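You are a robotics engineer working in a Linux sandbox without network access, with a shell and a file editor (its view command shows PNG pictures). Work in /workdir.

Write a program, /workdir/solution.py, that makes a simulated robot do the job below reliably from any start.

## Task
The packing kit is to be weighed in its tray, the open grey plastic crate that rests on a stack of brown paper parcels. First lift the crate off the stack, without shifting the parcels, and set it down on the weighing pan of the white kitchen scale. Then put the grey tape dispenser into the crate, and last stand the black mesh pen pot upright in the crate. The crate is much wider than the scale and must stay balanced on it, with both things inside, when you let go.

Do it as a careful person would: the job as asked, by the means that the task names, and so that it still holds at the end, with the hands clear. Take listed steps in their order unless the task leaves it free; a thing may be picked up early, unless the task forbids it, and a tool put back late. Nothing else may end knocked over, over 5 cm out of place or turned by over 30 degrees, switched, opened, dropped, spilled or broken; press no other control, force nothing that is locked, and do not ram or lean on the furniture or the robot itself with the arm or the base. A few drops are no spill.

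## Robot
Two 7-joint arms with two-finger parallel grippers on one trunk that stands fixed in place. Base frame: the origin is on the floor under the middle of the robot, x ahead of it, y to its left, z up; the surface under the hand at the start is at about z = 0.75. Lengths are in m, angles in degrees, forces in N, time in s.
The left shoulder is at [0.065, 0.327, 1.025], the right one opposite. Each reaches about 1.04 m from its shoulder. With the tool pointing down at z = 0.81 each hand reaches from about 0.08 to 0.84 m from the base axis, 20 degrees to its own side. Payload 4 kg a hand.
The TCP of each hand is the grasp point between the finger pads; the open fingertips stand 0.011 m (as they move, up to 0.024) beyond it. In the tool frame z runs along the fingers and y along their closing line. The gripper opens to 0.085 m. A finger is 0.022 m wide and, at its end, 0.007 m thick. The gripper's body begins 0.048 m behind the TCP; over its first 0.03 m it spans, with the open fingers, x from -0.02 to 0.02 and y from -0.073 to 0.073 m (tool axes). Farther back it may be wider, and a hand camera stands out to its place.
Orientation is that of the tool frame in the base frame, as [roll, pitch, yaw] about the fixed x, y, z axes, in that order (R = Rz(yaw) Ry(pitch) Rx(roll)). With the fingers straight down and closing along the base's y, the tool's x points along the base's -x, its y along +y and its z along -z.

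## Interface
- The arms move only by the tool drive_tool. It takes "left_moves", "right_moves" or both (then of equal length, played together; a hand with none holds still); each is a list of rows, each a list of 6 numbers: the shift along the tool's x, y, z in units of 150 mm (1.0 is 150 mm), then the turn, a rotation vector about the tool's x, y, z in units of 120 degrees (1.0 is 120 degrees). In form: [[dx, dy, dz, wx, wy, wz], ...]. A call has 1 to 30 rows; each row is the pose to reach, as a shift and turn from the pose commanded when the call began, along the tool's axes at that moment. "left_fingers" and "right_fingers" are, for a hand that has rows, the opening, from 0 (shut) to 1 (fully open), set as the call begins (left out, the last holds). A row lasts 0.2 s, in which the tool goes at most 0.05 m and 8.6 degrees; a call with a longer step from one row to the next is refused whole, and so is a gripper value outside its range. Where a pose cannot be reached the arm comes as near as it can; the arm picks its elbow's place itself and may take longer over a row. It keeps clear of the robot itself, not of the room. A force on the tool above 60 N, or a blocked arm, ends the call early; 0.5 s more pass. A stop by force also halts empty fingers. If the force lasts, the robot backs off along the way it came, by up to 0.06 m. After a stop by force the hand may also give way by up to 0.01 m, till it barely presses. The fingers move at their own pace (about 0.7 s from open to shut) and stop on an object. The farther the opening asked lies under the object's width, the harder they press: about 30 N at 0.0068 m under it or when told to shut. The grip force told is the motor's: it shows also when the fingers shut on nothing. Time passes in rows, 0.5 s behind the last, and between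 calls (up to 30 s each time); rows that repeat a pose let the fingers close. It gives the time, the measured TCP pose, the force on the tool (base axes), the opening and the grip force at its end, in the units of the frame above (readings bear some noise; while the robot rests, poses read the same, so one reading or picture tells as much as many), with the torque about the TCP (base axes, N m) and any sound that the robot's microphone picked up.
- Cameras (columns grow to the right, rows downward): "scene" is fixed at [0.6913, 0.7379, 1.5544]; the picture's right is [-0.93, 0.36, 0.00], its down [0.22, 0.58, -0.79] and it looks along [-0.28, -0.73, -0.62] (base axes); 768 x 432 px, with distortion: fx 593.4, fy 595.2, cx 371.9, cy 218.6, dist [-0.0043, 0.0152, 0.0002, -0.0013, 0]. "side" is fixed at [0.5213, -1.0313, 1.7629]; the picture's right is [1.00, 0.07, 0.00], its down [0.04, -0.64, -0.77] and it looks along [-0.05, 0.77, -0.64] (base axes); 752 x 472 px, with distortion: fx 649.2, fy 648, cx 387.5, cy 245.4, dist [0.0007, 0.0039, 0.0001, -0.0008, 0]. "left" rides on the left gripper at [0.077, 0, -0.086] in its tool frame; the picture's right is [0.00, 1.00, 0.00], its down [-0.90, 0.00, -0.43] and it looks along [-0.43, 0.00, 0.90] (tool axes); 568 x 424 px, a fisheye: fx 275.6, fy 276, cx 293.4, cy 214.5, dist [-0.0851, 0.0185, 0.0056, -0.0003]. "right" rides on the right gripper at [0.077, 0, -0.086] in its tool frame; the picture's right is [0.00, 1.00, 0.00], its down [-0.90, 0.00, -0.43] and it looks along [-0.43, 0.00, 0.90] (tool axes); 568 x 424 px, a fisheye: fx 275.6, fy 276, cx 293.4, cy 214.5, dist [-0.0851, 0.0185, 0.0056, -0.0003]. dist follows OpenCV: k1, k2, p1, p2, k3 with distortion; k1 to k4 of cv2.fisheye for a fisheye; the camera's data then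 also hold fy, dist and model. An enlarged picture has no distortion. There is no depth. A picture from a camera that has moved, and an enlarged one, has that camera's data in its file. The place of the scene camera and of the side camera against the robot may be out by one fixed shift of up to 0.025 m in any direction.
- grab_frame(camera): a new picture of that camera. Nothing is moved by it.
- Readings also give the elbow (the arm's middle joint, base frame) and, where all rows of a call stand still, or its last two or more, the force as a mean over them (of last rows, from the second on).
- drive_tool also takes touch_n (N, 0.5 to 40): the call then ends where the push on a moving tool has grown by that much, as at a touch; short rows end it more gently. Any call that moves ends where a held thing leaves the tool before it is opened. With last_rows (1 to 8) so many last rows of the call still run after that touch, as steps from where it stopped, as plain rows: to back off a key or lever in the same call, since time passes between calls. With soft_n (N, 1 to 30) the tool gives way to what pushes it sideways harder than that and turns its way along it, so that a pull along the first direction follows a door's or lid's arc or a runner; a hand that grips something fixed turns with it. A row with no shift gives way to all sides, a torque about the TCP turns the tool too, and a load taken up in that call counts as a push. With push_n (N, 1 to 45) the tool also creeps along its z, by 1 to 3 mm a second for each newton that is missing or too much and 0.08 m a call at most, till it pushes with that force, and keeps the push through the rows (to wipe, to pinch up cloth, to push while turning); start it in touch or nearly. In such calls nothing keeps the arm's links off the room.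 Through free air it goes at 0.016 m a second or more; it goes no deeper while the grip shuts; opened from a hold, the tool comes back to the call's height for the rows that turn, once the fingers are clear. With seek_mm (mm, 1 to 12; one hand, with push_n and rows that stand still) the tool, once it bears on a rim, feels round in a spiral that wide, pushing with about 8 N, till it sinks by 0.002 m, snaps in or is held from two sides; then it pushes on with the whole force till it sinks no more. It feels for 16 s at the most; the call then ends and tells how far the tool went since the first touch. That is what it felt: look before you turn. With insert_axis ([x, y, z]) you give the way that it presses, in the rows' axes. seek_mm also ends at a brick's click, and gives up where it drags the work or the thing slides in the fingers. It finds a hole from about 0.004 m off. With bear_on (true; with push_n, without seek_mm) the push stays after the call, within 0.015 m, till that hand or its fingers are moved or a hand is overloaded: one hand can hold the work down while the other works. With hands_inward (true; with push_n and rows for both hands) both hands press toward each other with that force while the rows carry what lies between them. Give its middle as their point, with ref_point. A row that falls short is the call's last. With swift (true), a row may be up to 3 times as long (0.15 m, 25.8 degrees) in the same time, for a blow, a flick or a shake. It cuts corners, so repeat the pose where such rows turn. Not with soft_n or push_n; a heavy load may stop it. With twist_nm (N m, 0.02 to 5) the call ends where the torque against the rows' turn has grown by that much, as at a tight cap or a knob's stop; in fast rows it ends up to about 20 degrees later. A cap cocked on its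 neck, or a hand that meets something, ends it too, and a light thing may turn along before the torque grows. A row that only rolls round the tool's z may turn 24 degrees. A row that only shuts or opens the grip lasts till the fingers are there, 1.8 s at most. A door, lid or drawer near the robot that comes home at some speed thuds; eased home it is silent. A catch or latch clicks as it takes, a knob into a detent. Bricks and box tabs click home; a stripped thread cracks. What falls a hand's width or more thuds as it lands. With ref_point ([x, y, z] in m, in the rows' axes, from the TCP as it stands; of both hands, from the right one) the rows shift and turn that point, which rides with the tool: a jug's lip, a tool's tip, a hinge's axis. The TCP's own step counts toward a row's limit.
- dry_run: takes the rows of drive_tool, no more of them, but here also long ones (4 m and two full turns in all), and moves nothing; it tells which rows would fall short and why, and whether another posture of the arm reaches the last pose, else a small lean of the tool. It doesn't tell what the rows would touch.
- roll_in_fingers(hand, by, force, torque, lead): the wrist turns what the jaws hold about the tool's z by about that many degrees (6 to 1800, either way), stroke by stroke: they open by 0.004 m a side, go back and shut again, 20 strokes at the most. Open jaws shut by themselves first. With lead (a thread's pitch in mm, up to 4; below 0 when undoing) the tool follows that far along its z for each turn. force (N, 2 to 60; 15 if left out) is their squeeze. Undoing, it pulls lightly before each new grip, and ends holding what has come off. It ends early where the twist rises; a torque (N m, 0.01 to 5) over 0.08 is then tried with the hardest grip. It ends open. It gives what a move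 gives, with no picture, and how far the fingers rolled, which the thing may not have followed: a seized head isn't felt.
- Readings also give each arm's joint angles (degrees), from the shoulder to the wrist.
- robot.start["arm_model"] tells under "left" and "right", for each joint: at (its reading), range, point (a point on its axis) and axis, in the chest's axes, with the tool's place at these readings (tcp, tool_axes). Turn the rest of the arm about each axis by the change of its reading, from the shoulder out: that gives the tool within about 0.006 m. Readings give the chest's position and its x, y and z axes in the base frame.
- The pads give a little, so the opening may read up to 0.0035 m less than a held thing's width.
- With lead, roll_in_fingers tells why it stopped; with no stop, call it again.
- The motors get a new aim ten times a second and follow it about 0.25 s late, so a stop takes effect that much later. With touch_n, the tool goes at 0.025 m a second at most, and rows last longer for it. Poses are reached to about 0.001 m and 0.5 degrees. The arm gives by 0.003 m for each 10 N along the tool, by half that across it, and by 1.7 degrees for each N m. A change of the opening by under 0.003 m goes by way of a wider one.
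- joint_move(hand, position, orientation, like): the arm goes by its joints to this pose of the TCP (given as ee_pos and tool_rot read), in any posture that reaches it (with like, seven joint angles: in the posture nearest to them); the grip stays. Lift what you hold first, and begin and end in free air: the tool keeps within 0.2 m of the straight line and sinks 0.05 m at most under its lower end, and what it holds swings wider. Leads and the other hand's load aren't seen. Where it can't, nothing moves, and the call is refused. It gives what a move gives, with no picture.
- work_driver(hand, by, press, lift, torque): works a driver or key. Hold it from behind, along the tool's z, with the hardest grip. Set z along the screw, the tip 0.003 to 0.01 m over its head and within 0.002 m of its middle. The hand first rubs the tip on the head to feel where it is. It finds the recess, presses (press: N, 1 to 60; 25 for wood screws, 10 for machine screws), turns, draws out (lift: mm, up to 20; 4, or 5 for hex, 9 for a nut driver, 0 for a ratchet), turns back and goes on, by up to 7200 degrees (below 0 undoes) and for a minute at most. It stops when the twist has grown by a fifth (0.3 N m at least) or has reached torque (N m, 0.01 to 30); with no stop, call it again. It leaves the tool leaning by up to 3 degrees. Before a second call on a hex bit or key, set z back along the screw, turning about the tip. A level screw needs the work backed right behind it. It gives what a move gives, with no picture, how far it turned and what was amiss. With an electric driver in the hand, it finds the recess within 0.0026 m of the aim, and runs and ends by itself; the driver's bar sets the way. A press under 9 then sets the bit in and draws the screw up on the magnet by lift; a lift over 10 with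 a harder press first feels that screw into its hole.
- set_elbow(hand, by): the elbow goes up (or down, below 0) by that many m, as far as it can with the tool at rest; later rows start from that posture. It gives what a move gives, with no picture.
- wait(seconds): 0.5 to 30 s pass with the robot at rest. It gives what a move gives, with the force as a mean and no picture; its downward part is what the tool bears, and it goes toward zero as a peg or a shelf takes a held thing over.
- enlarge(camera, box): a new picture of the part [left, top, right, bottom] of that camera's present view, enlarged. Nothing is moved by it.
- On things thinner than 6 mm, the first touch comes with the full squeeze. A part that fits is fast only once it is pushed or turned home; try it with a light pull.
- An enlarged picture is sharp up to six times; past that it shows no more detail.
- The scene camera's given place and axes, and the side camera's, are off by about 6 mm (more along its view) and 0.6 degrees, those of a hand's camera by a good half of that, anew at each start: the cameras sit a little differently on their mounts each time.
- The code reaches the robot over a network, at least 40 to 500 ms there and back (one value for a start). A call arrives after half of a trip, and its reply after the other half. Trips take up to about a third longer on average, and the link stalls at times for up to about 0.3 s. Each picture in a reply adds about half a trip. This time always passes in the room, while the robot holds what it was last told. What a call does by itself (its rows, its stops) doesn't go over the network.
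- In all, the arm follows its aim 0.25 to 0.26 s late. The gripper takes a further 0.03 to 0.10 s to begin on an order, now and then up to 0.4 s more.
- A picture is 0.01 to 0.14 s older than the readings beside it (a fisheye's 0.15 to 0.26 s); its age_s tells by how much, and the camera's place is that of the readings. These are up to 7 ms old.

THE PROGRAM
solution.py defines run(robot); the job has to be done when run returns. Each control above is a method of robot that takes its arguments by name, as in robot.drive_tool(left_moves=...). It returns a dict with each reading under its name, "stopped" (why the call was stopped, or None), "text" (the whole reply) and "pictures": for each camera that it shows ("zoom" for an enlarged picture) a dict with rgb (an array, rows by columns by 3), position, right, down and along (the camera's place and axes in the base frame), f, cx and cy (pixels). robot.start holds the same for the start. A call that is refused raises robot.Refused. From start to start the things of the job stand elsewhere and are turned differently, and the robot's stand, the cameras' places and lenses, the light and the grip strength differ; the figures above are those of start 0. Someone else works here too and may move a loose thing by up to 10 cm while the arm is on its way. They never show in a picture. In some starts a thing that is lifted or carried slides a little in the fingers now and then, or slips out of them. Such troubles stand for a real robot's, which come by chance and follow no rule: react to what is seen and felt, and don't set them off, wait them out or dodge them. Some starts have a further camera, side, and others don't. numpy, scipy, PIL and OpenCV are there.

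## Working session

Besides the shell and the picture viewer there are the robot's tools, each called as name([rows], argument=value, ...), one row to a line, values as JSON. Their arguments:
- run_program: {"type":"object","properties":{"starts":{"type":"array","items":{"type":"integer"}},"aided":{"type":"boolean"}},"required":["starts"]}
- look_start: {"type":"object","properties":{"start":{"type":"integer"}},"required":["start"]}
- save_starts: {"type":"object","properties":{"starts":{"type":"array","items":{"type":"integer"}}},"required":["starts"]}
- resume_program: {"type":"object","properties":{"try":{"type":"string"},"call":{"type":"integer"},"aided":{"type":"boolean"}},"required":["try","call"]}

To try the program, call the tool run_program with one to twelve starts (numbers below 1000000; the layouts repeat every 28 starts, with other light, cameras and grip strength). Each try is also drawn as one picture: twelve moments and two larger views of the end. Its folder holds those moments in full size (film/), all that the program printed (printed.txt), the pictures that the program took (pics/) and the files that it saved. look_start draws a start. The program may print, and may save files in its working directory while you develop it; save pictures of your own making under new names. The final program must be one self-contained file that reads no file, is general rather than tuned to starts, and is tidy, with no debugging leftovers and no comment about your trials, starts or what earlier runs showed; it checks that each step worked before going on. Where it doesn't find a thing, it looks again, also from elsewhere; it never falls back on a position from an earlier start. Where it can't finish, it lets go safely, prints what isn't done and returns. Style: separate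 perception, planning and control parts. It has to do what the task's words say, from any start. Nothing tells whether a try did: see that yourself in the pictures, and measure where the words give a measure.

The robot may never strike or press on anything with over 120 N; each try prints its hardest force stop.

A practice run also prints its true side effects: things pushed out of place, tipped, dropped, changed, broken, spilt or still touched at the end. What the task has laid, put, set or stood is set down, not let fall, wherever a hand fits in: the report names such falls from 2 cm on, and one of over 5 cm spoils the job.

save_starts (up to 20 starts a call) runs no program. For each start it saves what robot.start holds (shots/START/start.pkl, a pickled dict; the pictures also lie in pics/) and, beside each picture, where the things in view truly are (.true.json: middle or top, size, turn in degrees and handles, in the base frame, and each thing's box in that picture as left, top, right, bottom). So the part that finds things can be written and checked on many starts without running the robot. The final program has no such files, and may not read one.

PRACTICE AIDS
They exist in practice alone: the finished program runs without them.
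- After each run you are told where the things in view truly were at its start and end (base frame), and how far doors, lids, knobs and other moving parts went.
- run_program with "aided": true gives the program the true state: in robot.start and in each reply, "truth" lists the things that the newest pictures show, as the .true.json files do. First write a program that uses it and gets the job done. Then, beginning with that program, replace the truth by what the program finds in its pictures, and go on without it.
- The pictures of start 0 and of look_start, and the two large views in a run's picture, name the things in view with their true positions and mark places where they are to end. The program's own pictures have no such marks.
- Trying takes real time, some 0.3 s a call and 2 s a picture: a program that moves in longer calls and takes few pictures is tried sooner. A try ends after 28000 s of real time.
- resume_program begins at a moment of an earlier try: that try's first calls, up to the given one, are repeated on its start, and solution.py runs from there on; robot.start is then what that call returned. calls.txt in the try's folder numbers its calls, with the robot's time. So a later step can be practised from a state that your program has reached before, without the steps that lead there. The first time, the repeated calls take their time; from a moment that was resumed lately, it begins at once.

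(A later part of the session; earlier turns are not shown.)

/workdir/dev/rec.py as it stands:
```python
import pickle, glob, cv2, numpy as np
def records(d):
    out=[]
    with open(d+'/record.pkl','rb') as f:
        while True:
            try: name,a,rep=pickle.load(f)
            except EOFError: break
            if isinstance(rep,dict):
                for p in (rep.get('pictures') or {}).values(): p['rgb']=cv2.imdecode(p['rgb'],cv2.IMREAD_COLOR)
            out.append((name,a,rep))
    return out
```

```bash
cd /workdir; cat dev/p3_planning.py; cat dev/p4_control.py
```

```text
# ======================================================================================
# Planning: goals, grasps, spots, lookouts and routes
# ======================================================================================

DOWN = turn(Y, 180)                                         # the tool pointing down, closing along y
TABLE = block(pose((0.0, 0.0, TABLE_Z - 1.0)), (4.0, 4.0, 1.0))
CLUTTER = block(pose((0.0, 0.0, TABLE_Z)), (4.0, 4.0, 0.10))  # where small unknown things may stand
BACK_OFF = pose((0.0, 0.0, -0.075))                         # from a grasp to where the hand waits and looks
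WALL_BACK_OFF = pose((0.0, 0.0, -0.05))                     # the same for the crate's walls

# Steps from row to row (m).
FREE, LADEN, CAREFUL, GUARDED, CREEPING = 0.035, 0.025, 0.012, 0.005, 0.002


def clearance(frames, balls, solids):
    """For each frame, the least gap between the balls that ride on it and the solids."""
    points = place(frames, balls[:, :3])
    return np.min([(solid.gap(points) - balls[:, 3]).min(axis=-1) for solid in solids], axis=0)


def crowding(gaps, least, ample):
    """A cost that is nothing for an ample gap and endless for one below the least."""
    return np.where(gaps < least, np.inf, 4.0 * (np.maximum(ample - gaps, 0.0) / (ample - least)) ** 2)


def button_gap(scale, crates):
    """How far the scale's button stays outside the crate's underside."""
    inner = np.einsum("...i,...ij->...j", place(scale, BUTTON_MIDDLE) - crates[..., :3, 3], crates[..., :3, :2])
    return (np.abs(inner) - CRATE_SIZE[:2] / 2).max(axis=-1) - BUTTON_RADIUS


def crate_is_on_pan(things):
    crate, scale = things["crate"], things["scale"]
    offset = np.abs(local(scale, crate[:3, 3]) - PAN_MIDDLE)
    return bool(tilt_of(crate) < 2.5 and offset[2] < 0.008 and np.all(offset[:2] < PAN_SIZE / 2 - 0.005)
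                and button_gap(scale, crate) > 0.0)


def is_in_crate(things, kind):
    outline = local(things["crate"], place(things[kind], OUTLINES[kind][:, :3]))
    return bool(np.all(np.abs(outline[:, :2]) < CRATE_SIZE[:2] / 2) and abs(outline[:, 2].min() - CRATE_FLOOR) < 0.012
                and (kind != "pot" or tilt_of(things[kind]) < 10.0))


def plan_berth(things):
    """The crate's pose nearest the pan's middle that leaves the button and the parcels untouched."""
    scale = things["scale"]
    ticks = np.arange(-0.06, 0.061, 0.002)
    offsets = np.array([(x, y, 0.0) for x in ticks for y in ticks if np.hypot(x, y) < 0.065])
    yaws = np.arange(-25.0, 25.1)
    square_on = 180.0 * round(yaw_of(things["crate"]) / 180.0)
    berths = arrayed([turn(Z, square_on + yaw) for yaw in yaws], place(scale, PAN_MIDDLE + offsets))
    costs = (np.linalg.norm(offsets, axis=1) + 0.00005 * np.abs(yaws)[:, None]).ravel()
    order = np.argsort(costs)
    order = order[button_gap(scale, berths[order]) >= 0.005]
    fixtures = obstacles(things, without=("crate", "scale", *LOOSE))
    for batch in np.array_split(order, len(order) // 500 + 1):
        free = batch[clearance(berths[batch], OUTLINES["crate"], fixtures) >= 0.009]
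        if len(free):
            return berths[free[0]]
    raise Setback("there is no room for the crate on the scale")


def rim_grasp(azimuth, radius, height, lean):
    """The tool pinching a rim, leaning along it."""
    crossing = pose((-0.009 * np.sin(np.radians(lean)), radius, height))
    return turn(Z, azimuth) @ crossing @ turn(Y, -lean) @ DOWN @ pose((0.0, 0.0, 0.004))


def both_ways(grasps):
    return np.array([grasp @ turn(Z, roll) for grasp in grasps for roll in (0, 180)])


@dataclass
class Handling:
    grasps: np.ndarray   # tool poses in the thing's frame
    opening: float       # of the fingers on the way in
    widths: tuple        # the openings that show a proper hold
    touch: float         # N that tell a hand that the thing has been set down
    leeway: float = 0.025           # how much higher than planned that may happen
    back_off: np.ndarray = None     # from the grasp to where the hand waits and looks


HANDLING = {
    "crate": Handling(both_ways([rim_grasp(azimuth, (CRATE_SIZE[1] - CRATE_WALL) / 2, CRATE_SIZE[2], lean)
                                 for azimuth in (0, 180) for lean in range(-30, 31, 10)]),
                      opening=0.038, widths=(0.005, 0.018), touch=3.0, leeway=0.008, back_off=WALL_BACK_OFF),
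    "dispenser": Handling(both_ways([pose((0.0, 0.0, 0.031)) @ DOWN]
                                    + [pose((0.005, 0.0, 0.036)) @ turn(X, roll) @ DOWN for roll in (-90, 90)]),
                          opening=FULL_OPENING, widths=(0.045, 0.078), touch=4.0, back_off=BACK_OFF),
    "pot": Handling(both_ways([rim_grasp(azimuth, POT_RADIUS - 0.002, POT_HEIGHT, lean)
                               for azimuth in range(0, 360, 30) for lean in range(-45, 46, 15)]),
                    opening=0.040, widths=(0.002, 0.020), touch=2.5, back_off=BACK_OFF),
}


class Arm:
    """What one arm can reach, and the ways that its hand can take."""

    def __init__(self, hand, start):
        model = start["arm_model"][hand]
        joints = np.array(model["point"])
        self.hand, self.side = hand, 1 if hand == "left" else -1
        self.shoulder = joints[1] + start["chest position"]
        self.wrist_back = np.linalg.norm(model["tcp"] - joints[5])
        self.span = np.linalg.norm(joints[3] - joints[1]) + np.linalg.norm(joints[5] - joints[3]) - 0.02
        self.rest = level_pose(0.28, self.side * 0.48, 1.15, self.side * 60) @ DOWN

    def _wrists(self, tools):
        return tools[..., :3, 3] - self.wrist_back * tools[..., :3, 2] - self.shoulder

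    def _angles(self, tools):
        """The tool's lean (a rotation vector), its heading, and the wrist's twist that this takes."""
        pointing, wrists = tools[..., :3, 2], self._wrists(tools)
        lean = unit(np.cross(-Z, pointing)) * np.degrees(np.arccos(np.clip(-pointing[..., 2:], -1.0, 1.0)))
        forward = Rotation.from_rotvec(-lean, degrees=True).apply(-tools[..., :3, 0])
        azimuth = np.degrees(np.arctan2(wrists[..., 1], wrists[..., 0]))
        twist = (self.side * (np.degrees(np.arctan2(forward[..., 1], forward[..., 0])) - azimuth) + 60.0) % 360.0 - 60.0
        return lean, azimuth + self.side * twist, twist

    def heading(self, tools):
        return self._angles(tools)[1]

    def strain(self, tools):
        """A cost that grows toward the arm's limits and is endless beyond them."""
        lean, _, twist = self._angles(tools)
        lean, reach = np.linalg.norm(lean, axis=-1), np.linalg.norm(self._wrists(tools), axis=-1)
        return (crowding(self.span - reach, 0.0, 0.06) + crowding(reach, 0.26, 0.34) + (lean / 35.0) ** 2
                + crowding(np.minimum(twist + 45.0, 290.0 - twist), 0.0, 60.0) + np.where(lean > 65.0, np.inf, 0.0))

    def line(self, start, goal, step):
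        """The poses, row by row, from one tool pose to another, turning the way that the wrist can."""
        leans, headings, _ = self._angles(np.array([start, goal]))
        turning = np.linalg.norm(leans[1] - leans[0]) + abs(headings[1] - headings[0])
        count = int(np.ceil(max(distance(start, goal) / step, turning / min(7.0, 250.0 * step + 1.0), 1.0)))
        shares = np.arange(1, count + 1)[:, None] / count
        path = np.tile(np.eye(4), (count, 1, 1))
        path[:, :3, 3] = start[:3, 3] + shares * (goal[:3, 3] - start[:3, 3])
        swing = Rotation.from_rotvec(leans[0] + shares * (leans[1] - leans[0]), degrees=True)
        spin = Rotation.from_rotvec((headings[0] + shares * (headings[1] - headings[0])) * Z, degrees=True)
        path[:, :3, :3] = (swing * spin).as_matrix() @ DOWN[:3, :3]
        return path

    def _raised(self, tool, height, back):
        """The tool at a height at least, drawn toward the shoulder as far as asked or needed."""
        tool = shifted(tool, max(height - tool[2, 3], 0.0) * Z)
        wrist = self._wrists(tool)
        room = np.sqrt(max((self.span - 0.002) ** 2 - wrist[2] ** 2, 0.0))
        return shifted(tool, -max(np.linalg.norm(wrist[:2]) - room, back) * unit(wrist * (1, 1, 0)))

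    def route(self, start, goal, balls, solids, step):
        """The lowest free way up, across and down for the balls that ride on the tool, or None."""
        solids = [*solids, TABLE]
        at_ends = np.minimum(clearance(np.array([start, goal]), balls, solids), 0.008) - 0.002
        for back in (0.0, 0.08, 0.16):
            for height in np.arange(min(start[2, 3], goal[2, 3]), 1.3, 0.015):
                over_start, over_goal = self._raised(start, height, back), self._raised(goal, height, back)
                across = np.concatenate([[over_start], self.line(over_start, over_goal, step)])
                if clearance(across, balls, [*solids, CLUTTER]).min() < 0.025:
                    continue
                up, down = self.line(start, over_start, 0.6 * step), self.line(over_goal, goal, CAREFUL)
                if (clearance(up, balls, solids).min() >= at_ends[0] and clearance(down, balls, solids).min() >= at_ends[1]
                        and np.all(np.isfinite(self.strain(across[1:])))):
                    return np.concatenate([up, across, [over_goal], down])
        return None

    def lookouts(self, tool, points, solids, eyes_used):
        """Tool poses from which the camera sees the points, the best first and none like an earlier one."""
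        target = points.mean(axis=0)
        sideways = unit(np.cross(target - self.shoulder, Z))
        ray = np.array([-0.22, 0.0, 0.975])
        tools = np.array([pose(target) @ turn(sideways, lean) @ turn(Z, heading) @ DOWN @ pose(-CAMERA_PLACE - far * ray)
                          for lean in (0, 15, 30) for heading in range(0, 360, 30) for far in (0.30, 0.36, 0.42)])
        eyes = place(tools, CAMERA_PLACE[None])[:, 0]
        hidden = [np.any([solid.hides(points, eye) for solid in [*solids, TABLE]], axis=0).mean() for eye in eyes]
        costs = (self.strain(tools) + crowding(clearance(tools, hand_balls(FULL_OPENING), [*solids, CLUTTER]), 0.03, 0.06)
                 + 6.0 * np.array(hidden) + np.linalg.norm(tools[:, :3, 3] - tool[:3, 3], axis=1) / 0.3
                 + np.abs(self.heading(tools) - self.heading(tool)) / 150.0)
        for eye in eyes_used:
            costs += 6.0 * np.exp(-(np.linalg.norm(eyes - eye, axis=1) / 0.08) ** 2)
        return tools[ranked(costs)]

    def grasp_costs(self, tools, opening, solids):
        """What speaks against having the hand at each of these poses, and backed off from it."""
        costs = np.maximum(self.strain(tools), self.strain(shifted(tools, 0.15 * Z)).clip(max=6.0))
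        costs[np.isinf(self.strain(tools @ BACK_OFF))] = np.inf
        usable, balls = np.isfinite(costs), hand_balls(opening)
        if usable.any():
            gaps = np.minimum(clearance(tools[usable], balls, solids), clearance(tools[usable] @ BACK_OFF, balls, solids))
            costs[usable] += crowding(gaps, 0.005, 0.03) + crowding(clearance(tools[usable], balls, [TABLE]), 0.003, 0.004)
        return costs


def ranked(costs):
    """The indices of the finite costs, the least first."""
    order = np.argsort(costs)
    return order[np.isfinite(costs[order])]


def arrayed(attitudes, points):
    """Every attitude at every point."""
    frames = np.repeat(np.asarray(attitudes), len(points), axis=0)
    frames[:, :3, 3] += np.tile(points, (len(attitudes), 1))
    return frames


def wall_grasps(arm, crate, berth):
    """The grasps on the crate's wall at this arm's side that serve for the whole way, the best first."""
    grasps = HANDLING["crate"].grasps
    grasps = grasps[arm.side * ((crate @ grasps)[:, 1, 3] - crate[1, 3]) > 0]
    stations = (crate @ grasps @ WALL_BACK_OFF, level_pose(*berth[:2, 3], crate[2, 3] + 0.03, yaw_of(berth)) @ grasps)
    costs = sum(arm.strain(tools) + np.abs(arm.heading(tools)) / 20.0 for tools in stations)
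    return grasps[ranked(costs)]


def thing_line(start, goal, step):
    """A carried thing's poses, row by row, from one pose to another."""
    change = np.concatenate([goal[:3, 3] - start[:3, 3], Rotation.from_matrix(goal[:3, :3] @ start[:3, :3].T).as_rotvec()])
    count = int(np.ceil(max(distance(start, goal) + 0.2 * np.linalg.norm(change[3:]), 1e-6) / step))
    return np.array([nudged(start, change * row / count) for row in range(1, count + 1)])


def over(frame, height):
    return shifted(frame, (height - frame[2, 3]) * Z)


def pick_options(arms, things, kind):
    """Each (cost, arm, grasp) by which a loose thing can be taken where it is, the best first."""
    handling, solids, options = HANDLING[kind], obstacles(things, without=(kind,)), []
    for arm in arms:
        costs = arm.grasp_costs(things[kind] @ handling.grasps, handling.opening, solids)
        options += [(costs[index], arm, handling.grasps[index]) for index in ranked(costs)]
    return sorted(options, key=lambda option: option[0])


def is_in_the_way(arms, things, kind, berth):
    """Whether a loose thing lies in the crate's berth, or so near that it couldn't be taken from there."""
    if is_in_crate(things, kind):
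        return False
    options = pick_options(arms, {**things, "crate": berth}, kind)
    return (clearance(things[kind], OUTLINES[kind], [block(berth, CRATE_SIZE + 0.1 * Z, -0.05 * Z)]) < 0.02
            or not options or options[0][0] > 5.0)


def setting_attitudes(things, kind):
    """The ways to stand a loose thing: upright, but for a dispenser that has come to lie on its side."""
    lying = kind == "dispenser" and tilt_of(things[kind]) > 45.0
    posture = postures(kind)[1 if things[kind][2, 1] > 0 else 2] if lying else np.eye(4)
    return [turn(Z, yaw) @ posture for yaw in range(0, 360, 15 if kind == "dispenser" else 30)]


def best_spots(frames, costs):
    order = ranked(costs)[:900]
    return frames[order], costs[order]


def spots_in_crate(things, kind):
    """Places on the crate's floor with their costs: best over the pan, each thing toward its own end."""
    crate = things["crate"]
    wanted = place(things["scale"], PAN_MIDDLE) + {"dispenser": -0.04, "pot": 0.06}[kind] * Y
    floor = place(crate, [(x, y, CRATE_FLOOR) for x in np.arange(-0.105, 0.11, 0.015) for y in np.arange(-0.135, 0.14, 0.015)])
    frames = arrayed(setting_attitudes(things, kind), floor)
    around = solids_of("crate", crate)[1:] + obstacles(things, without=(kind, "crate", "scale"))
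    middles = place(frames, OUTLINES[kind][:, :3].mean(axis=0)[None])[:, 0]
    return best_spots(frames, np.linalg.norm(middles[:, :2] - wanted[:2], axis=1) / 0.03
                      + crowding(clearance(frames, OUTLINES[kind], around), 0.012, 0.03))


def spots_on_table(things, kind, berth, bare):
    """Places on the bare table, out of the crate's way, with their costs."""
    frames = arrayed(setting_attitudes(things, kind), bare.points(0.05))
    room = bare.room_at(place(frames, OUTLINES[kind][:, :3])).min(axis=1)
    frames, room = frames[room > 0.015], room[room > 0.015]
    around = [*obstacles(things, without=(kind,)), block(berth, CRATE_SIZE + 0.1 * Z, -0.05 * Z)]
    return best_spots(frames, np.linalg.norm(frames[:, :3, 3] - things[kind][:3, 3], axis=1) / 0.15
                      + crowding(room, 0.015, 0.04) + crowding(clearance(frames, OUTLINES[kind], around), 0.035, 0.07))


@dataclass
class Transfer:
    arm: Arm
    grasp: np.ndarray    # the tool in the thing's frame
    spot: np.ndarray     # where the thing is to stand


def plan_transfers(arms, tools, things, kind, spots, kept_free=()):
    """Ways to take a loose thing to one of the spots, the best first."""
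    frames, spot_costs = spots
    solids = [*obstacles(things, without=(kind,)), *kept_free]
    options = []
    for pick_cost, arm, grasp in pick_options(arms, things, kind)[:20] if len(frames) else []:
        taking, setting = arm.heading(things[kind] @ grasp), arm.heading(frames @ grasp)
        costs = (pick_cost + spot_costs + arm.grasp_costs(frames @ grasp, HANDLING[kind].opening, solids)
                 + np.abs(setting - taking) / 120.0 + abs(taking - arm.heading(tools[arm.hand])) / 240.0)
        options += [(costs[index], Transfer(arm, grasp, frames[index])) for index in ranked(costs)[:1]]
    return [transfer for _, transfer in sorted(options, key=lambda option: option[0])]


def patch_around(point):
    """Points a little above the table, round a place that is to be looked at."""
    ticks = np.linspace(-0.08, 0.08, 5)
    return np.array([(point[0] + x, point[1] + y, TABLE_Z + 0.05) for x in ticks for y in ticks])


def next_place_to_search(views, solids, near):
    """The place on the table that the views have shown least, the nearer to a point the better."""
    def promise(point):
        patch = patch_around(point)
        unseen = np.all([solid.gap(patch) > 0.03 for solid in [*solids, TABLE]], axis=0).astype(float)
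        for view in views:
            unseen[view.sees(patch, solids) & (np.linalg.norm(patch - view.eye, axis=1) < 0.5)] *= 0.2
        return unseen.mean() / (0.3 + np.linalg.norm(point - near[:2]))

    return max((np.array([x, y]) for x in (0.35, 0.55, 0.75) for y in np.arange(-0.6, 0.61, 0.15)), key=promise)


# ======================================================================================
# Control: the arms and the fingers
# ======================================================================================

class Slip(Setback):
    """A held thing has left the fingers."""


class Body:
    """Drives the two hands along paths of tool poses and keeps their latest readings."""

    ROWS_A_CALL = 28
    SETTLING_ROWS = 2

    def __init__(self, robot):
        self.robot = robot
        self.readings = robot.start

    def tool(self, hand):
        rotation = Rotation.from_euler("xyz", self.readings[f"{hand}_tool_rot"], degrees=True)
        return pose(self.readings[f"{hand}_ee_pos"], rotation.as_matrix())

    def opening(self, hand):
        return self.readings[f"{hand}_width"]

    def load(self, hand):
        """The weight that the hand bears; below zero where it presses down."""
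        return -self.readings[f"{hand}_contact_force"][2]

    def _rows(self, hand, path):
        relative = np.linalg.inv(self.tool(hand)) @ np.asarray(path)
        turns = Rotation.from_matrix(relative[:, :3, :3]).as_rotvec(degrees=True)
        for index in range(1, len(turns)):
            if np.linalg.norm(turns[index] - turns[index - 1]) > 180.0:
                turns[index] -= 360.0 * unit(turns[index])
        return np.hstack([relative[:, :3, 3] / 0.15, turns / 120.0]).tolist()

    def _drive(self, **arguments):
        """Makes one call and tells whether it ended at the touch that was asked for."""
        try:
            self.readings = self.robot.drive_tool(**arguments)
        except self.robot.Refused as refusal:
            raise Setback(f"a move was refused: {refusal}") from refusal
        stopped = self.readings["stopped"]
        if stopped and "left the tool" in stopped:
            raise Slip("the held thing slipped out of the fingers")
        if stopped and "as much as was asked" not in stopped:
            raise Setback(f"a move was stopped: {stopped}")
        return bool(stopped)

    def follow(self, paths, touch=None):
        """Plays the hands' paths together. With touch (N), tells whether a touch ended them early."""
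        count = max(len(path) for path in paths.values())
        guard = {"touch_n": touch} if touch else {}
        for first in range(0, count, self.ROWS_A_CALL):
            last = first + self.ROWS_A_CALL
            steps = np.arange(first, last if last < count else count + self.SETTLING_ROWS)
            moves = {f"{hand}_moves": self._rows(hand, path[np.minimum(steps, len(path) - 1)])
                     for hand, path in paths.items()}
            if self._drive(**moves, **guard):
                return True
            for hand, path in paths.items():
                if distance(self.tool(hand), path[min(steps[-1], len(path) - 1)]) > 0.008:
                    raise Setback(f"the {hand} hand fell short of its path")
        return False

    def set_fingers(self, hands, opening):
        """Opens the fingers to a width; at zero they shut with their full force."""
        if opening and all(abs(self.opening(hand) - opening) < 0.003 for hand in hands):
            return
        arguments = {}
        for hand in hands:
            arguments[f"{hand}_moves"] = [[0.0] * 6] * 5
            arguments[f"{hand}_fingers"] = min(opening / FULL_OPENING, 1.0)
        self._drive(**arguments)

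    def weigh(self, hands):
        """The steady load on each of the hands."""
        self.readings = self.robot.wait(seconds=0.5)
        return np.array([self.load(hand) for hand in hands])

    def can_follow(self, hand, *legs):
        """Whether the robot says that the hand reaches the poses along these paths, one after another."""
        picks = [leg[index] for leg in legs
                 for index in np.unique(np.linspace(len(leg) - 1, 0, 30 // max(len(legs), 1)).round().astype(int))]
        try:
            reply = self.robot.dry_run(**{f"{hand}_moves": self._rows(hand, picks)})
        except self.robot.Refused:
            return False
        return "fall short" not in reply["text"]
```

```bash
cd /workdir; cat dev/p5_job.py; cat dev/hook.py
```

```text
# ======================================================================================
# The job
# ======================================================================================

class Job:
    """Keeps what is known of the things, and does whichever step is next till all is done."""

    SETBACKS_ALLOWED = 14
    STEPS_ALLOWED = 30
    LOOKS_ALLOWED = 14

    def __init__(self, robot):
        self.body = Body(robot)
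        self.eyes = Eyes(robot, self.body)
        self.arms = {hand: Arm(hand, robot.start) for hand in HANDS}
        self.things = {}        # the pose of each thing whose place is known
        self.lost = {}          # where each of the others was last
        self.dropped = set()    # things that fell and haven't been set down since
        self.held = None        # the thing in the fingers
        self.grasps = {}        # for each hand on it, the tool in the thing's frame
        self.surveyed = False

    # ---- Moving about ----

    def solids_round(self, hand, without=()):
        other, = set(HANDS) - {hand}
        return [*obstacles(self.things, without), hand_solid(self.body.tool(other))]

    def free_way(self, hand, goal, opening):
        """A way for the empty hand that meets nothing and that the arm can follow, or None."""
        way = self.arms[hand].route(self.body.tool(hand), goal, hand_balls(opening), self.solids_round(hand), FREE)
        return way if way is not None and self.body.can_follow(hand, way) else None

    def go_to_first(self, hand, goals):
        """Takes the empty hand to the first of the goals that it can get to."""
        for goal in goals[:12]:
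            way = self.free_way(hand, goal, self.body.opening(hand))
            if way is not None:
                self.body.follow({hand: way})
                return
        raise Setback(f"the {hand} hand finds no free way")

    def rest(self, hand):
        if distance(self.body.tool(hand), self.arms[hand].rest) > 0.02:
            self.go_to_first(hand, [self.arms[hand].rest])

    def go_straight(self, goals, step, touch=None):
        return self.body.follow({hand: self.arms[hand].line(self.body.tool(hand), goal, step)
                                 for hand, goal in goals.items()}, touch)

    # ---- Looking ----

    def look_at(self, points, hand=None, eyes_used=(), turned_by=0.0):
        """Takes a picture of the points with the given hand, or else with the one on their side."""
        if hand is None:
            hand = "left" if points[:, 1].mean() > 0.0 else "right"
            self.rest(*(set(HANDS) - {hand}))
        arm, tool = self.arms[hand], self.body.tool(hand)
        lookouts = arm.lookouts(tool, points, self.solids_round(hand), eyes_used)
        self.go_to_first(hand, lookouts[np.abs(arm.heading(lookouts) - arm.heading(tool)) >= turned_by])
        self.body.set_fingers([hand], FULL_OPENING)
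        return self.eyes.look(hand)

    def spot_in(self, views, kind):
        """Searches the whole of some views for a thing and tells whether it is in one."""
        sightings = []
        for view in views:
            middle, radius = view.eye + 0.15 * view.frame[:3, 2], 0.5
            if kind == "stack":
                middle, radius = self.things["crate"][:3, 3], 0.05
            sightings.append(recognise(view, kind, self.things, middle, radius))
        sighting = best_of(sightings)
        if sighting is not None:
            self.things[kind] = sighting.frame
            self.lost.pop(kind, None)
        return sighting is not None

    def find(self, kind, views=()):
        """Finds a thing in the given views, or else by looking from one place after another."""
        views = list(views)
        if self.spot_in(views, kind):
            return
        last = self.lost.get(kind, self.things.get("crate" if kind == "stack" else "scale"))
        near = self.body.tool("right")[:3, 3] if last is None else last[:3, 3]
        for count in range(self.LOOKS_ALLOWED):
            at_last_place = kind in self.lost and count < 2
            point = near if at_last_place else next_place_to_search(views, obstacles(self.things), near)
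            views.append(self.look_at(patch_around(point), eyes_used=[view.eye for view in views]))
            if self.spot_in(views[-1:], kind):
                return
        raise Setback(f"the {kind} is nowhere to be seen")

    def lose(self, kind):
        self.lost[kind] = self.things.pop(kind)

    def confirm(self, view, kind):
        """Brings a thing's pose up to date from a view that shows it. Tells how far it has moved."""
        before = self.things[kind]
        sighting = track(view, kind, self.things)
        if kind != self.held:
            nearby = recognise(view, kind, self.things, before[:3, 3], 0.13)
            if nearby is not None and (sighting is None or nearby.merit > 1.1 * sighting.merit):
                sighting = nearby
        if sighting is None:
            self.lose(kind)
            raise Setback(f"the {kind} isn't where it was")
        moved = displacement(kind, before, sighting.frame)
        if kind != "scale" or moved > 0.005:
            self.things[kind] = sighting.frame
        return moved

    def glance(self, view, kinds):
        """Confirms those of the things that a view shows well."""
        for kind in kinds:
            points = place(self.things[kind], SHAPES[kind].points)
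            if (view.sees(points, self.solids_round(view.hand, without=(kind,))).mean() > 0.9
                    and distance(view.frame, self.things[kind]) < 0.55):
                self.confirm(view, kind)

    def survey(self):
        """Finds everything, and on the way the errors of the cameras' mounts."""
        for kind in ("crate", "scale", "stack"):
            self.find(kind, self.eyes.views)
        self.spot_in(self.eyes.views, "fan")
        self.look_at(place(self.things["scale"], SHAPES["scale"].points), "right", turned_by=80.0)
        self.look_at(place(self.things["crate"], SHAPES["crate"].points[:140]), "left", turned_by=80.0)
        crate = self.things["crate"]
        height = TABLE_Z + min(STACK_SIZE[2], SCALE_SIZE[2], key=lambda top: abs(TABLE_Z + top - crate[2, 3]))
        self.things.update(self.eyes.calibrate({"scale": self.things["scale"], "stack": self.things["stack"],
                                                "crate": level_pose(*crate[:2, 3], height, yaw_of(crate))}))
        self.spot_in(self.eyes.views, "fan")
        for kind in LOOSE:
            self.find(kind, self.eyes.views)
        self.surveyed = True

    def inspect(self):
        """Looks at the crate on the scale, at the button beside it, and at what is in it."""
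        scale = self.things["scale"]
        view = self.look_at(place(scale, [BUTTON_MIDDLE - (0.02, y, 0.0) for y in (0.02, -0.05, -0.12)]), "right")
        self.confirm(view, "crate")
        self.confirm(view, "scale")
        for kind in LOOSE:
            if is_in_crate(self.things, kind):
                self.confirm(view, kind)

    # ---- Taking and setting down ----

    def take(self, kind, grasps, ways):
        """Goes along the ways to just over a thing, looks, reaches down, looks again and grips it."""
        handling, hands = HANDLING[kind], list(grasps)
        self.body.set_fingers(hands, handling.opening)
        self.body.follow(ways)
        if self.confirm(self.eyes.look(hands[0]), kind) > 0.02:
            raise Setback(f"the {kind} has been moved")
        tools = {hand: self.things[kind] @ grasp for hand, grasp in grasps.items()}
        waiting = {hand: tool @ handling.back_off for hand, tool in tools.items()}
        self.go_straight(waiting, CAREFUL)
        try:
            if self.go_straight(tools, GUARDED, touch=5.0):
                raise Setback(f"a finger met something on its way to the {kind}")
            self.check_still_there(kind, hands[0])
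            self.body.set_fingers(hands, 0.0)
            self.check_hold(kind, hands)
        except Setback:
            self.body.set_fingers(hands, handling.opening)
            self.go_straight(waiting, CAREFUL)
            raise
        self.held = kind
        self.grasps = {hand: np.linalg.inv(self.things[kind]) @ self.body.tool(hand) for hand in hands}

    def check_still_there(self, kind, hand):
        frame = self.things[kind]
        sighting = fit(self.eyes.look(hand), kind, frame, obstacles(self.things, without=(kind,)))
        if sighting.score < 0.6 * SHAPES[kind].bar or displacement(kind, frame, sighting.frame) > 0.01:
            raise Setback(f"the {kind} isn't between the fingers")

    def check_hold(self, kind, hands):
        least, most = HANDLING[kind].widths
        if not all(least <= self.body.opening(hand) <= most for hand in hands):
            raise Slip(f"the fingers have no proper hold on the {kind}")

    def held_pose(self):
        hand, grasp = next(iter(self.grasps.items()))
        return self.body.tool(hand) @ np.linalg.inv(grasp)

    def carry(self, frames, touch=None):
        """Takes the held thing through these poses."""
        try:
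            touched = self.body.follow({hand: frames @ grasp for hand, grasp in self.grasps.items()}, touch)
        finally:
            self.things[self.held] = self.held_pose()
        self.check_hold(self.held, self.grasps)
        return touched

    def carry_straight(self, goal, step):
        self.carry(thing_line(self.held_pose(), goal, step))

    def set_down(self, goal):
        """Lowers the held thing from over its goal till it stands there, and lets go."""
        kind, handling = self.held, HANDLING[self.held]
        close, beyond = shifted(goal, 0.025 * Z), shifted(goal, -0.015 * Z)
        start = self.held_pose()
        close = close if start[2, 3] > close[2, 3] else start
        touched = self.carry(np.concatenate([thing_line(start, close, GUARDED), thing_line(close, beyond, CREEPING)]),
                             handling.touch)
        if not touched or self.held_pose()[2, 3] - goal[2, 3] > handling.leeway:
            self.carry_straight(start, CAREFUL)
            raise Setback(f"the {kind} didn't come to rest where it should")
        self.let_go()
        self.things[kind] = goal

    def let_go(self):
        """Hands the weight over to the support, opens the fingers and draws them clear."""
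        hands, handling = list(self.grasps), HANDLING[self.held]
        for _ in range(3):
            if self.body.weigh(hands).mean() < 1.5:
                break
            self.carry_straight(shifted(self.held_pose(), -0.001 * Z), CREEPING)
        self.dropped.discard(self.held)
        self.held, self.grasps = None, {}
        self.body.set_fingers(hands, min(max(self.body.opening(hand) for hand in hands) + 0.02, FULL_OPENING))
        self.go_straight({hand: self.body.tool(hand) @ handling.back_off for hand in hands}, CAREFUL)

    def deliver(self, bring, goal):
        """Brings the held thing to its goal and sets it down; failing that, back to where it was."""
        home = self.things[self.held]
        try:
            self.set_down(bring(goal))
        except Slip:
            raise
        except Setback:
            if self.held:
                self.set_down(bring(home, retreating=True))
            raise

    # ---- The crate ----

    def move_crate(self):
        berth = plan_berth(self.things)
        for kind in LOOSE:
            if is_in_the_way(self.arms.values(), self.things, kind, berth):
                self.set_aside(kind, berth)
                return
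        grasps, ways = {}, {}
        for hand in HANDS:
            grasps[hand], ways[hand] = self.choose_wall_grasp(self.arms[hand], berth)
        self.take("crate", grasps, ways)
        self.deliver(self.bring_crate, berth)
        self.rest("left")
        self.inspect()

    def choose_wall_grasp(self, arm, berth):
        crate, handling = self.things["crate"], HANDLING["crate"]
        lifted = shifted(crate, 0.03 * Z)
        stations = np.array([crate, *thing_line(lifted, over(berth, lifted[2, 3]), 0.1), berth])
        for grasp in wall_grasps(arm, crate, berth):
            way = arm.route(self.body.tool(arm.hand), crate @ grasp @ handling.back_off, hand_balls(handling.opening),
                            obstacles(self.things), FREE)
            if way is not None and self.body.can_follow(arm.hand, way, stations @ grasp):
                return grasp, way
        raise Setback(f"the {arm.hand} hand can't reach the crate")

    def regard_crate(self):
        """Sees how the crate hangs in the fingers now, and returns the view."""
        view = self.eyes.look("right")
        self.confirm(view, "crate")
        self.grasps = {hand: np.linalg.inv(self.things["crate"]) @ self.body.tool(hand) for hand in HANDS}
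        return view

    def bring_crate(self, goal, retreating=False):
        """Lifts the crate clear and carries it over its goal, which follows the scale if that moves."""
        height = max(self.held_pose()[2, 3], goal[2, 3]) + 0.03
        self.carry_straight(over(self.held_pose(), height), CAREFUL / 2)
        if retreating:
            self.carry_straight(over(goal, height), LADEN)
            return goal
        for share in (0.5, 1.0):
            self.glance(self.regard_crate(), ["scale"])
            goal = plan_berth(self.things)
            path = thing_line(self.held_pose(), over(goal, height), LADEN)
            self.carry(path[:int(np.ceil(share * len(path)))])
        self.regard_crate()
        self.carry_straight(over(goal, height), CAREFUL)
        return goal

    # ---- The dispenser and the pot ----

    def set_aside(self, kind, berth):
        """Moves a thing out of the crate's way, onto bare table."""
        print(f"The {kind} is in the crate's way and is set aside first.")
        kept_free = solids_of("crate", berth)
        for _ in range(4):
            spots = spots_on_table(self.things, kind, berth, BareTable(self.eyes.views, self.things))
            if self.transfer(kind, spots, kept_free):
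                return
            point = next_place_to_search(self.eyes.views, obstacles({**self.things, "berth": berth}, without=("berth",)) + kept_free,
                                         self.things[kind][:3, 3])
            self.look_at(patch_around(point))
        raise Setback(f"there is no place to set the {kind} aside")

    def pack(self, kind):
        if not self.transfer(kind, spots_in_crate(self.things, kind)):
            raise Setback(f"there is no way to get the {kind} into the crate")

    def transfer(self, kind, spots, kept_free=()):
        """Takes a loose thing to the best of the spots that it can get to. Tells whether there was one."""
        tools = {hand: self.body.tool(hand) for hand in HANDS}
        for plan in plan_transfers(self.arms.values(), tools, self.things, kind, spots, kept_free)[:8]:
            hand = plan.arm.hand
            self.rest(*(set(HANDS) - {hand}))
            taking, setting = self.things[kind] @ plan.grasp, plan.spot @ plan.grasp
            way = plan.arm.route(self.body.tool(hand), taking @ HANDLING[kind].back_off,
                                 hand_balls(HANDLING[kind].opening), self.solids_round(hand), FREE)
            onward = self.laden_way(hand, kind, plan.grasp, taking, plan.spot)
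            if way is not None and onward is not None and self.body.can_follow(hand, way, [taking], onward, [setting]):
                self.take(kind, {hand: plan.grasp}, {hand: way})
                self.deliver(self.bring_thing, plan.spot)
                self.confirm(self.eyes.look(hand), kind)
                return True
        return False

    def laden_way(self, hand, kind, grasp, start, spot):
        """The tool's way with a thing in the fingers to over a spot, clear of the crate's rim; or None."""
        load = OUTLINES[kind].copy()
        load[:, :3] = local(grasp, load[:, :3])
        balls = np.vstack([hand_balls(HANDLING[kind].opening), load])
        return self.arms[hand].route(start, shifted(spot, 0.125 * Z) @ grasp, balls, self.solids_round(hand, (kind,)), LADEN)

    def bring_thing(self, goal, retreating=False):
        (hand, grasp), = self.grasps.items()
        way = self.laden_way(hand, self.held, grasp, self.body.tool(hand), goal)
        if way is None:
            raise Setback(f"there is no free way for the {self.held}")
        self.carry(way @ np.linalg.inv(grasp))
        return goal

    # ---- The whole ----

    def undone(self):
        """What is left to do, in the task's order."""
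        known = {"crate", "scale"} <= set(self.things)
        steps = [] if known and crate_is_on_pan(self.things) and "crate" not in self.dropped else ["crate"]
        return steps + [kind for kind in LOOSE if not known or kind not in self.things or kind in self.dropped
                        or not is_in_crate(self.things, kind)]

    def recover(self, slipped):
        """Leaves both hands empty and clear after a setback."""
        if self.held is None:
            return
        kind, hands = self.held, list(self.grasps)
        if not slipped:
            self.carry(thing_line(self.held_pose(), over(self.held_pose(), TABLE_Z - 0.02), GUARDED), HANDLING[kind].touch)
            self.let_go()
        else:
            self.dropped.add(kind)
            self.held, self.grasps = None, {}
            self.body.set_fingers(hands, HANDLING[kind].opening)
            self.go_straight({hand: shifted(self.body.tool(hand), 0.05 * Z) for hand in hands}, CAREFUL)
        self.lose(kind)

    def next_step(self):
        """Does one step, and tells whether the job was then seen to be done."""
        if not self.surveyed:
            self.survey()
        for kind in list(self.lost):
            self.find(kind)
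        steps = self.undone()
        if not steps:
            self.rest("left")
            self.inspect()
            return not self.undone()
        if steps[0] == "crate":
            self.move_crate()
        else:
            self.pack(steps[0])
        return False

    def work(self):
        setbacks = 0
        for _ in range(self.STEPS_ALLOWED):
            try:
                if self.next_step():
                    return
            except Setback as setback:
                print(f"Setback: {setback}.")
                self.recover(isinstance(setback, Slip))
                setbacks += 1
                if setbacks > self.SETBACKS_ALLOWED:
                    return


def run(robot):
    job = Job(robot)
    job.work()
    for hand in HANDS:
        job.rest(hand)
    names = {"crate": "the crate isn't seen to stand on the scale's pan",
             "dispenser": "the tape dispenser isn't seen to be set down in the crate",
             "pot": "the pen pot isn't seen to stand upright in the crate"}
    left = [names[kind] for kind in job.undone()]
    print("Not done: " + "; ".join(left) + "." if left else "Done: the kit stands in its crate on the scale.")


# ---- development only ----
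import pickle as _pickle, time as _time, traceback as _tb
_state = {'n': 0, 't': 0.0, 'depth': 0, 'truth': {}}
def _log(*a):
    with open('log.txt', 'a') as f: print(f"[{_state['n']:3d} {_state['t']:6.1f}]" + ' ' * _state['depth'], *a, file=f)
def _fmt(x):
    if isinstance(x, np.ndarray) and x.shape == (4, 4): return f"({x[0,3]:.4f},{x[1,3]:.4f},{x[2,3]:.4f} y{yaw_of(x):.1f} t{tilt_of(x):.1f})"
    if isinstance(x, Sighting): return f"<{x.kind} {_fmt(x.frame)} {x.score:.2f}/{x.seen:.2f}>"
    if isinstance(x, View): return f"<view {x.hand} {getattr(x,'call','')}>"
    if isinstance(x, (float, np.floating)): return f"{x:.4f}"
    if isinstance(x, (str, bool, int, np.bool_)) or x is None: return str(x)
    if isinstance(x, Arm): return x.hand
    return '.'
def _trace(owner, name):
    f = getattr(owner, name) if owner else globals()[name]
    def g(*a, **k):
        args = ' '.join(s for s in map(_fmt, a) if s != '.')
        quiet = name in ('track', 'recognise', 'can_follow', 'plan_berth', 'is_in_the_way', 'spot_in', 'confirm')
        if not quiet: _log(name, args)
        _state['depth'] += 1; t = _time.process_time()
        try: r = f(*a, **k)
        except Exception as e:
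            _state['depth'] -= 1; _log(name, args if quiet else '', 'RAISED', repr(e)); raise
        _state['depth'] -= 1; t = _time.process_time() - t
        if quiet and not (name == 'can_follow' and r): _log(name, args, '->', _fmt(r), f"{t:.1f}s" if t > 1 else '')
        if name in ('survey', 'inspect'): _log('THINGS', {k: _fmt(v) for k, v in a[0].things.items()})
        if name == 'calibrate': _log('MOUNTS', {h: (np.round(m[:3,3]*1000,1).tolist(), np.round(Rotation.from_matrix(m[:3,:3]).as_rotvec(degrees=True),2).tolist()) for h, m in a[0].mounts.items()})
        if name == 'look': r.call = _state['n']
        return r
    if owner: setattr(owner, name, g)
    else: globals()[name] = g
for _n in 'rest look_at spot_in find confirm survey inspect take set_down let_go move_crate bring_crate set_aside pack transfer bring_thing recover check_still_there'.split():
    if hasattr(Job, _n): _trace(Job, _n)
for _n in 'track recognise plan_berth is_in_the_way'.split(): _trace(None, _n)
_trace(Body, 'can_follow'); _trace(Eyes, 'calibrate'); _trace(Eyes, 'look')
class _Recorder:
    def __init__(s, robot):
        s._r = robot; s.Refused = robot.Refused; s.start = robot.start; s._f = open('record.pkl', 'wb'); s._put('start', {}, robot.start)
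    def _put(s, name, args, rep):
        if isinstance(rep, dict):
            _state['t'] = rep.get('time_s', _state['t'])
            if rep.get('stopped') or 'heard' in rep['text']: _log('!', (rep.get('stopped') or '')[:90], [l for l in rep['text'].splitlines() if 'heard' in l])
            if name == 'dry_run' and 'fall short' in rep['text']: _log('!', rep['text'][:300].replace('\n', ' '))
            for t in rep.get('truth') or []:
                if t['name'] in ('delivery crate', 'tape dispenser', 'pen pot', 'kitchen scale pan'):
                    v = (t.get('centre') or t.get('top'), t.get('yaw'), t.get('tilt'))
                    if _state['truth'].get(t['name']) != v and name in ('start', 'grab_frame'): _log('   TRUE', t['name'], *v); _state['truth'][t['name']] = v
            if rep.get('pictures'):
                rep = dict(rep); rep['pictures'] = {k: dict(v, rgb=cv2.imencode('.png', v['rgb'])[1]) for k, v in rep['pictures'].items() if name == 'grab_frame' or (name == 'start' and k in HANDS)}
        _pickle.dump((name, args, rep), s._f); s._f.flush()
    def __getattr__(s, name):
        def call(**a):
            _state['n'] += 1
            try: rep = getattr(s._r, name)(**a)
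            except s.Refused as e:
                s._put(name, a, 'REFUSED ' + str(e)); _log('! REFUSED', e); raise
            s._put(name, a, rep); return rep
        return call
_run = run
def run(robot):
    try: _run(_Recorder(robot))
    except Exception:
        _log(_tb.format_exc()); print(_tb.format_exc()[-700:])
```

```bash
cd /workdir; cat dev/lib.py; cat dev/t_survey.py; cat dev/t_start.py; cat dev/calls.py; ls runs
```

```text
import sys,pickle,json,glob,time
exec(''.join(open(f'/workdir/dev/{n}.py').read() for n in ('p1_common','p2_vision','p3_planning','p4_control','p5_job','rec')))
def truth(i):
    T={}
    for j in (i%28,i%28+28):
      for f in glob.glob(f'/workdir/shots/{j}/pics/*.true.json'):
        for t in json.load(open(f))['things']: T.setdefault(t['name'],t)
    pan=T['kitchen scale pan']['top']; c=T['delivery crate']['centre']
    return {'crate':level_pose(c[0],c[1],0.86),'stack':level_pose(c[0],c[1],0.75),'scale':level_pose(pan[0]-0.018,pan[1],0.75),
      'dispenser':level_pose(*T['tape dispenser']['centre'][:2],0.75,T['tape dispenser']['yaw']),'pot':level_pose(*T['pen pot']['centre'][:2],0.75),'fan':level_pose(pan[0]+0.367,pan[1]+0.01,0.75)}
def tool_of(s,h): return pose(s[h+'_ee_pos'],Rotation.from_euler('xyz',s[h+'_tool_rot'],degrees=True).as_matrix())
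def start_view(s,c): return View(c,s['pictures'][c],tool_of(s,c),s[c+'_width'])
def draw(view,sights,k=1,mask=False):
    im=cv2.resize(view.picture['rgb'][...,::-1].copy(),None,fx=k,fy=k,interpolation=cv2.INTER_CUBIC)
    if mask:
        m=cv2.resize(view.usable,None,fx=k,fy=k,interpolation=cv2.INTER_NEAREST); im[m==0,2]=np.minimum(255,im[m==0,2].astype(int)+70)
    for s in sights:
        m=s and s.matches
        if m is None or m.view is not view: continue
        e=m.errors(s.frame); px=view.project(place(s.frame,m.points)); tol=1.3*max(1,0.0008*276/distance(view.frame,s.frame))
        for p,w,er in zip(px,m.weights,e):
            cv2.circle(im,tuple(np.round((p+0.5)*k-0.5).astype(int)),1,(0,255,0) if w>0.5 and abs(er)<tol else (255,0,255),-1)
    return im
def views_of(d):
    V=[]; last=None
    for n,(name,a,rep) in enumerate(records(d)):
        if not isinstance(rep,dict): continue
        if 'left_ee_pos' in rep: last=rep
        if name in('start','grab_frame'):
            for h,p in rep['pictures'].items():
                v=View(h,p,tool_of(last,h),last[h+'_width']); v.call=n; v.truth={t['name']:t for t in rep.get('truth') or []}; V.append(v)
    return V
def tile(ims,cols):
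    ims=list(ims)+[np.zeros_like(ims[0])]*(-len(ims)%cols)
    return np.vstack([np.hstack(ims[i:i+cols]) for i in range(0,len(ims),cols)])
def err(f,t): d=(f-t)[:3,3]*1000; return f"{d[0]:.0f},{d[1]:.0f},{wrap(yaw_of(f)-yaw_of(t)):.0f}"

import re
def true_frames(t):
    out={}
    if 'delivery crate' in t: c=t['delivery crate']; out['crate']=level_pose(*c['centre'][:2],c['centre'][2]-0.06,c['yaw']+90)
    if 'kitchen scale pan' in t: p=t['kitchen scale pan']['top']; out['scale']=level_pose(p[0]-0.018,p[1],0.75)
    if 'tape dispenser' in t and not t['tape dispenser']['tilt']: c=t['tape dispenser']; out['dispenser']=level_pose(*c['centre'][:2],c['centre'][2]-0.036,c['yaw'])
    if 'pen pot' in t and not t['pen pot']['tilt']: c=t['pen pot']; out['pot']=level_pose(*c['centre'][:2],c['centre'][2]-0.049)
    return out
def run_views(d,calibrated=True):
    d='/workdir/runs/'+d; V=views_of(d)
    line=[l for l in open(d+'/log.txt') if 'MOUNTS' in l][0]; M=eval(line[line.index('{'):])
    known={}
    for v in V:
        t,r=M[v.hand]; v.mount=pose(np.array(t)/1000,Rotation.from_rotvec(r,degrees=True).as_matrix())
        if calibrated: v.frame=v.stated@v.mount
        v.true=true_frames(v.truth); known.update(v.true); v.known=dict(known)
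    return V
def overlay(view,kind,frame,k=2,screens=(),which='fitted'):
    im=cv2.resize(view.picture['rgb'][...,::-1].copy(),None,fx=k,fy=k,interpolation=cv2.INTER_CUBIC)
    im=(255*(im/255.)**0.7).astype(np.uint8)
    sh=SHAPES[kind]; vis=sh.visible(view,frame,list(screens))&getattr(sh,which)
    for p in view.project(place(frame,sh.silhouette(local(frame,view.eye))[0][vis])): cv2.circle(im,tuple(np.round((p+0.5)*k-0.5).astype(int)),1,(0,0,255),-1)
    return im

def crop(view,kind,frame,size=300,dots=True,screens=(),which='fitted',span=0.11):
    """A rectified close view, centred on the thing."""
    mid=place(frame,[(0,0,0.04)])[0]; z=unit(mid-view.eye); x=unit(np.cross(view.frame[:3,1],z)); y=np.cross(z,x)
    t=np.linspace(-span,span,size); P=mid+t[None,:,None]*x+t[:,None,None]*y
    im=cv2.remap(view.picture['rgb'][...,::-1].copy(),view.project(P).astype(np.float32),None,cv2.INTER_CUBIC)
    im=(255*(im/255.)**0.7).astype(np.uint8)
    if dots:
        sh=SHAPES[kind]; vis=sh.visible(view,frame,list(screens))&getattr(sh,which)
        pts=sh.silhouette(local(frame,view.eye))[0]
        d=place(frame,pts[vis])-view.eye; D=np.linalg.norm(mid-view.eye); uv=np.stack([d@x,d@y],1)/(d@z)[:,None]*D
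        for p in (uv+span)/(2*span)*(size-1): cv2.circle(im,tuple(np.round(p).astype(int)),1,(0,0,255),-1)
    return im
RUNS=[p.split('/')[-2] for p in sorted(glob.glob('/workdir/runs/*/log.txt')) if 'TRUE' in open(p).read()]

def samples(kind,far=0.5,runs=None,per=9):
    """(view, true pose, screens) with the thing well in view."""
    out=[]
    for d in runs or RUNS:
        seen=[]; n=0
        for v in run_views(d):
            f=v.true.get(kind)
            if f is None or distance(v.frame,f)>far: continue
            if kind=='crate' and (v.truth['delivery crate']['tilt'] or min(abs(f[2,3]-0.86),abs(f[2,3]-0.768))>0.002): continue
            scr=obstacles(v.known,without=(kind,))
            if v.sees(place(f,SHAPES[kind].points),scr).mean()<(0.35 if kind=='crate' else 0.6): continue
            rel=local(f,v.eye)
            if any(np.linalg.norm(rel-r)<0.03 and distance(f,g)<0.03 for r,g in seen): continue
            seen.append((rel,f)); v.run=d; del v.soft; out.append((v,f,scr)); n+=1
            if n>=per: break
    return out
def tune(kind,build,P,S,steps,rounds=3,pull=0.03,only=None):
    def value(P):
        SHAPES[kind]=build(P); tot=[]
        for v,f,scr in S:
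            s=fit(v,kind,f,scr,slack=0.003); tot.append(s.score-pull*min(distance(s.frame,f)/0.001,5))
        return np.mean(tot)
    best=value(P); print('start',round(best,4))
    for step in steps:
        for k in only or P:
            for sg in (1,-1):
                moved=False
                while True:
                    Q=dict(P); Q[k]+=sg*step; q=value(Q)
                    if q<=best+1e-4: break
                    P,best,moved=Q,q,True
                if moved: break
        print(step,round(best,4),{k:round(x,4) for k,x in P.items()},flush=True)
    value(P); return P
exec(open('/workdir/dev/lib.py').read())
cv2.setNumThreads(1)
class B: pass
for d in sys.argv[1:] or RUNS:
    V=run_views(d,False); T=truth(int(d.split('start')[1])); t0=time.time()
    hover=[v for v in V if v.call>6 and 'crate' in v.true and distance(v.true['crate'],T['crate'])<0.002 and distance(v.frame,T['crate'])<0.33 and abs(v.tool[1,3]-T['crate'][1,3])>0.16][:1]
    V=V[:4]; things={}; out=[]
    for k in ('crate','scale','stack'):
        b=best_of([recognise(v,k,things,*((things['crate'],0.04) if k=='stack' else (pose(v.eye+0.15*v.frame[:3,2]),0.5))) for v in V[:2 if k!='stack' else 4]])
        if b: things[k]=b.frame; out.append(f'{k} {b.score:.2f}/{b.seen:.2f}')
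    E=Eyes.__new__(Eyes); E.views=V; E.mounts={h:np.eye(4) for h in HANDS}
    things=E.calibrate(things); scr=obstacles(things,without=('crate',))
    tw=[sum(fit(v,'crate',f,scr,slack=0.002).seen for v in V) for f in (things['crate'],things['crate'] @ pose(2 * HOLES_OFFSET * X) @ turn(Z, 180))]
    b=best_of([recognise(v,'fan',things,pose(v.eye+0.15*v.frame[:3,2]),0.5) for v in V])
    print(d,out,{k:err(f,T[k]) for k,f in things.items()},np.round(tw,2),b and (err(b.frame,T['fan']),round(float(b.score),2)),f'{time.time()-t0:.0f}s',flush=True)
exec(open('/workdir/dev/lib.py').read())
cv2.setNumThreads(1)
for i in map(int,sys.argv[1:]):
    s=pickle.load(open(f'/workdir/shots/{i}/start.pkl','rb')); T=truth(i); out=[]; things={}
    V=[start_view(s,h) for h in HANDS]
    for k in ('crate','scale','fan','stack','dispenser','pot'):
        t=time.time(); S=[]
        for v in V:
            mid,r=(things['crate'][:3,3],0.05) if k=='stack' else (v.eye+0.15*v.frame[:3,2],0.5)
            S+=list(sightings_near(v,k,things,mid,r,np.eye(4)))
        b=best_of(S); good=[x for x in S if distance(x.frame,T[k])<0.025]; bad=[x for x in S if distance(x.frame,T[k])>=0.025 and x.seen>=SHAPES[k].least]
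        if b: things[k]=b.frame
        out.append(f"{k[:3]} "+(f"{err(b.frame,T[k])} {b.score:.2f}/{b.seen:.2f}" if b else f"NONE {max([x.score for x in good],default=0):.2f}")+f" ({max([x.score for x in bad],default=0):.2f})"+(f" {time.time()-t:.0f}s" if i<2 else ''))
    print(i,'|'.join(out),flush=True)
import sys
exec(open('/workdir/dev/rec.py').read())
R=records('/workdir/runs/'+sys.argv[1]); hands=sys.argv[4:] or ('left','right')
for n in range(int(sys.argv[2]),min(len(R),int(sys.argv[3])+1)):
    name,a,r=R[n]
    if isinstance(r,dict) and 'left_ee_pos' in r:
        print(n,name,[(k,len(v) if isinstance(v,list) else v) for k,v in a.items()],(r['stopped'] or '')[:40])
        for h in hands: print('    ',h[0],r[h+'_ee_pos'],r[h+'_tool_rot'],'F',r[h+'_contact_force'],'T',r[h+'_ft_torque'],r[h+'_width'])
003_start12
004_start12
005_start12
006_start13
006_start14
006_start19
006_start21
006_start5
006_start8
007_start0
007_start1
007_start11
007_start16
008_start12
009_start0
009_start1
009_start13
009_start14
009_start21
009_start22
009_start23
009_start4
```

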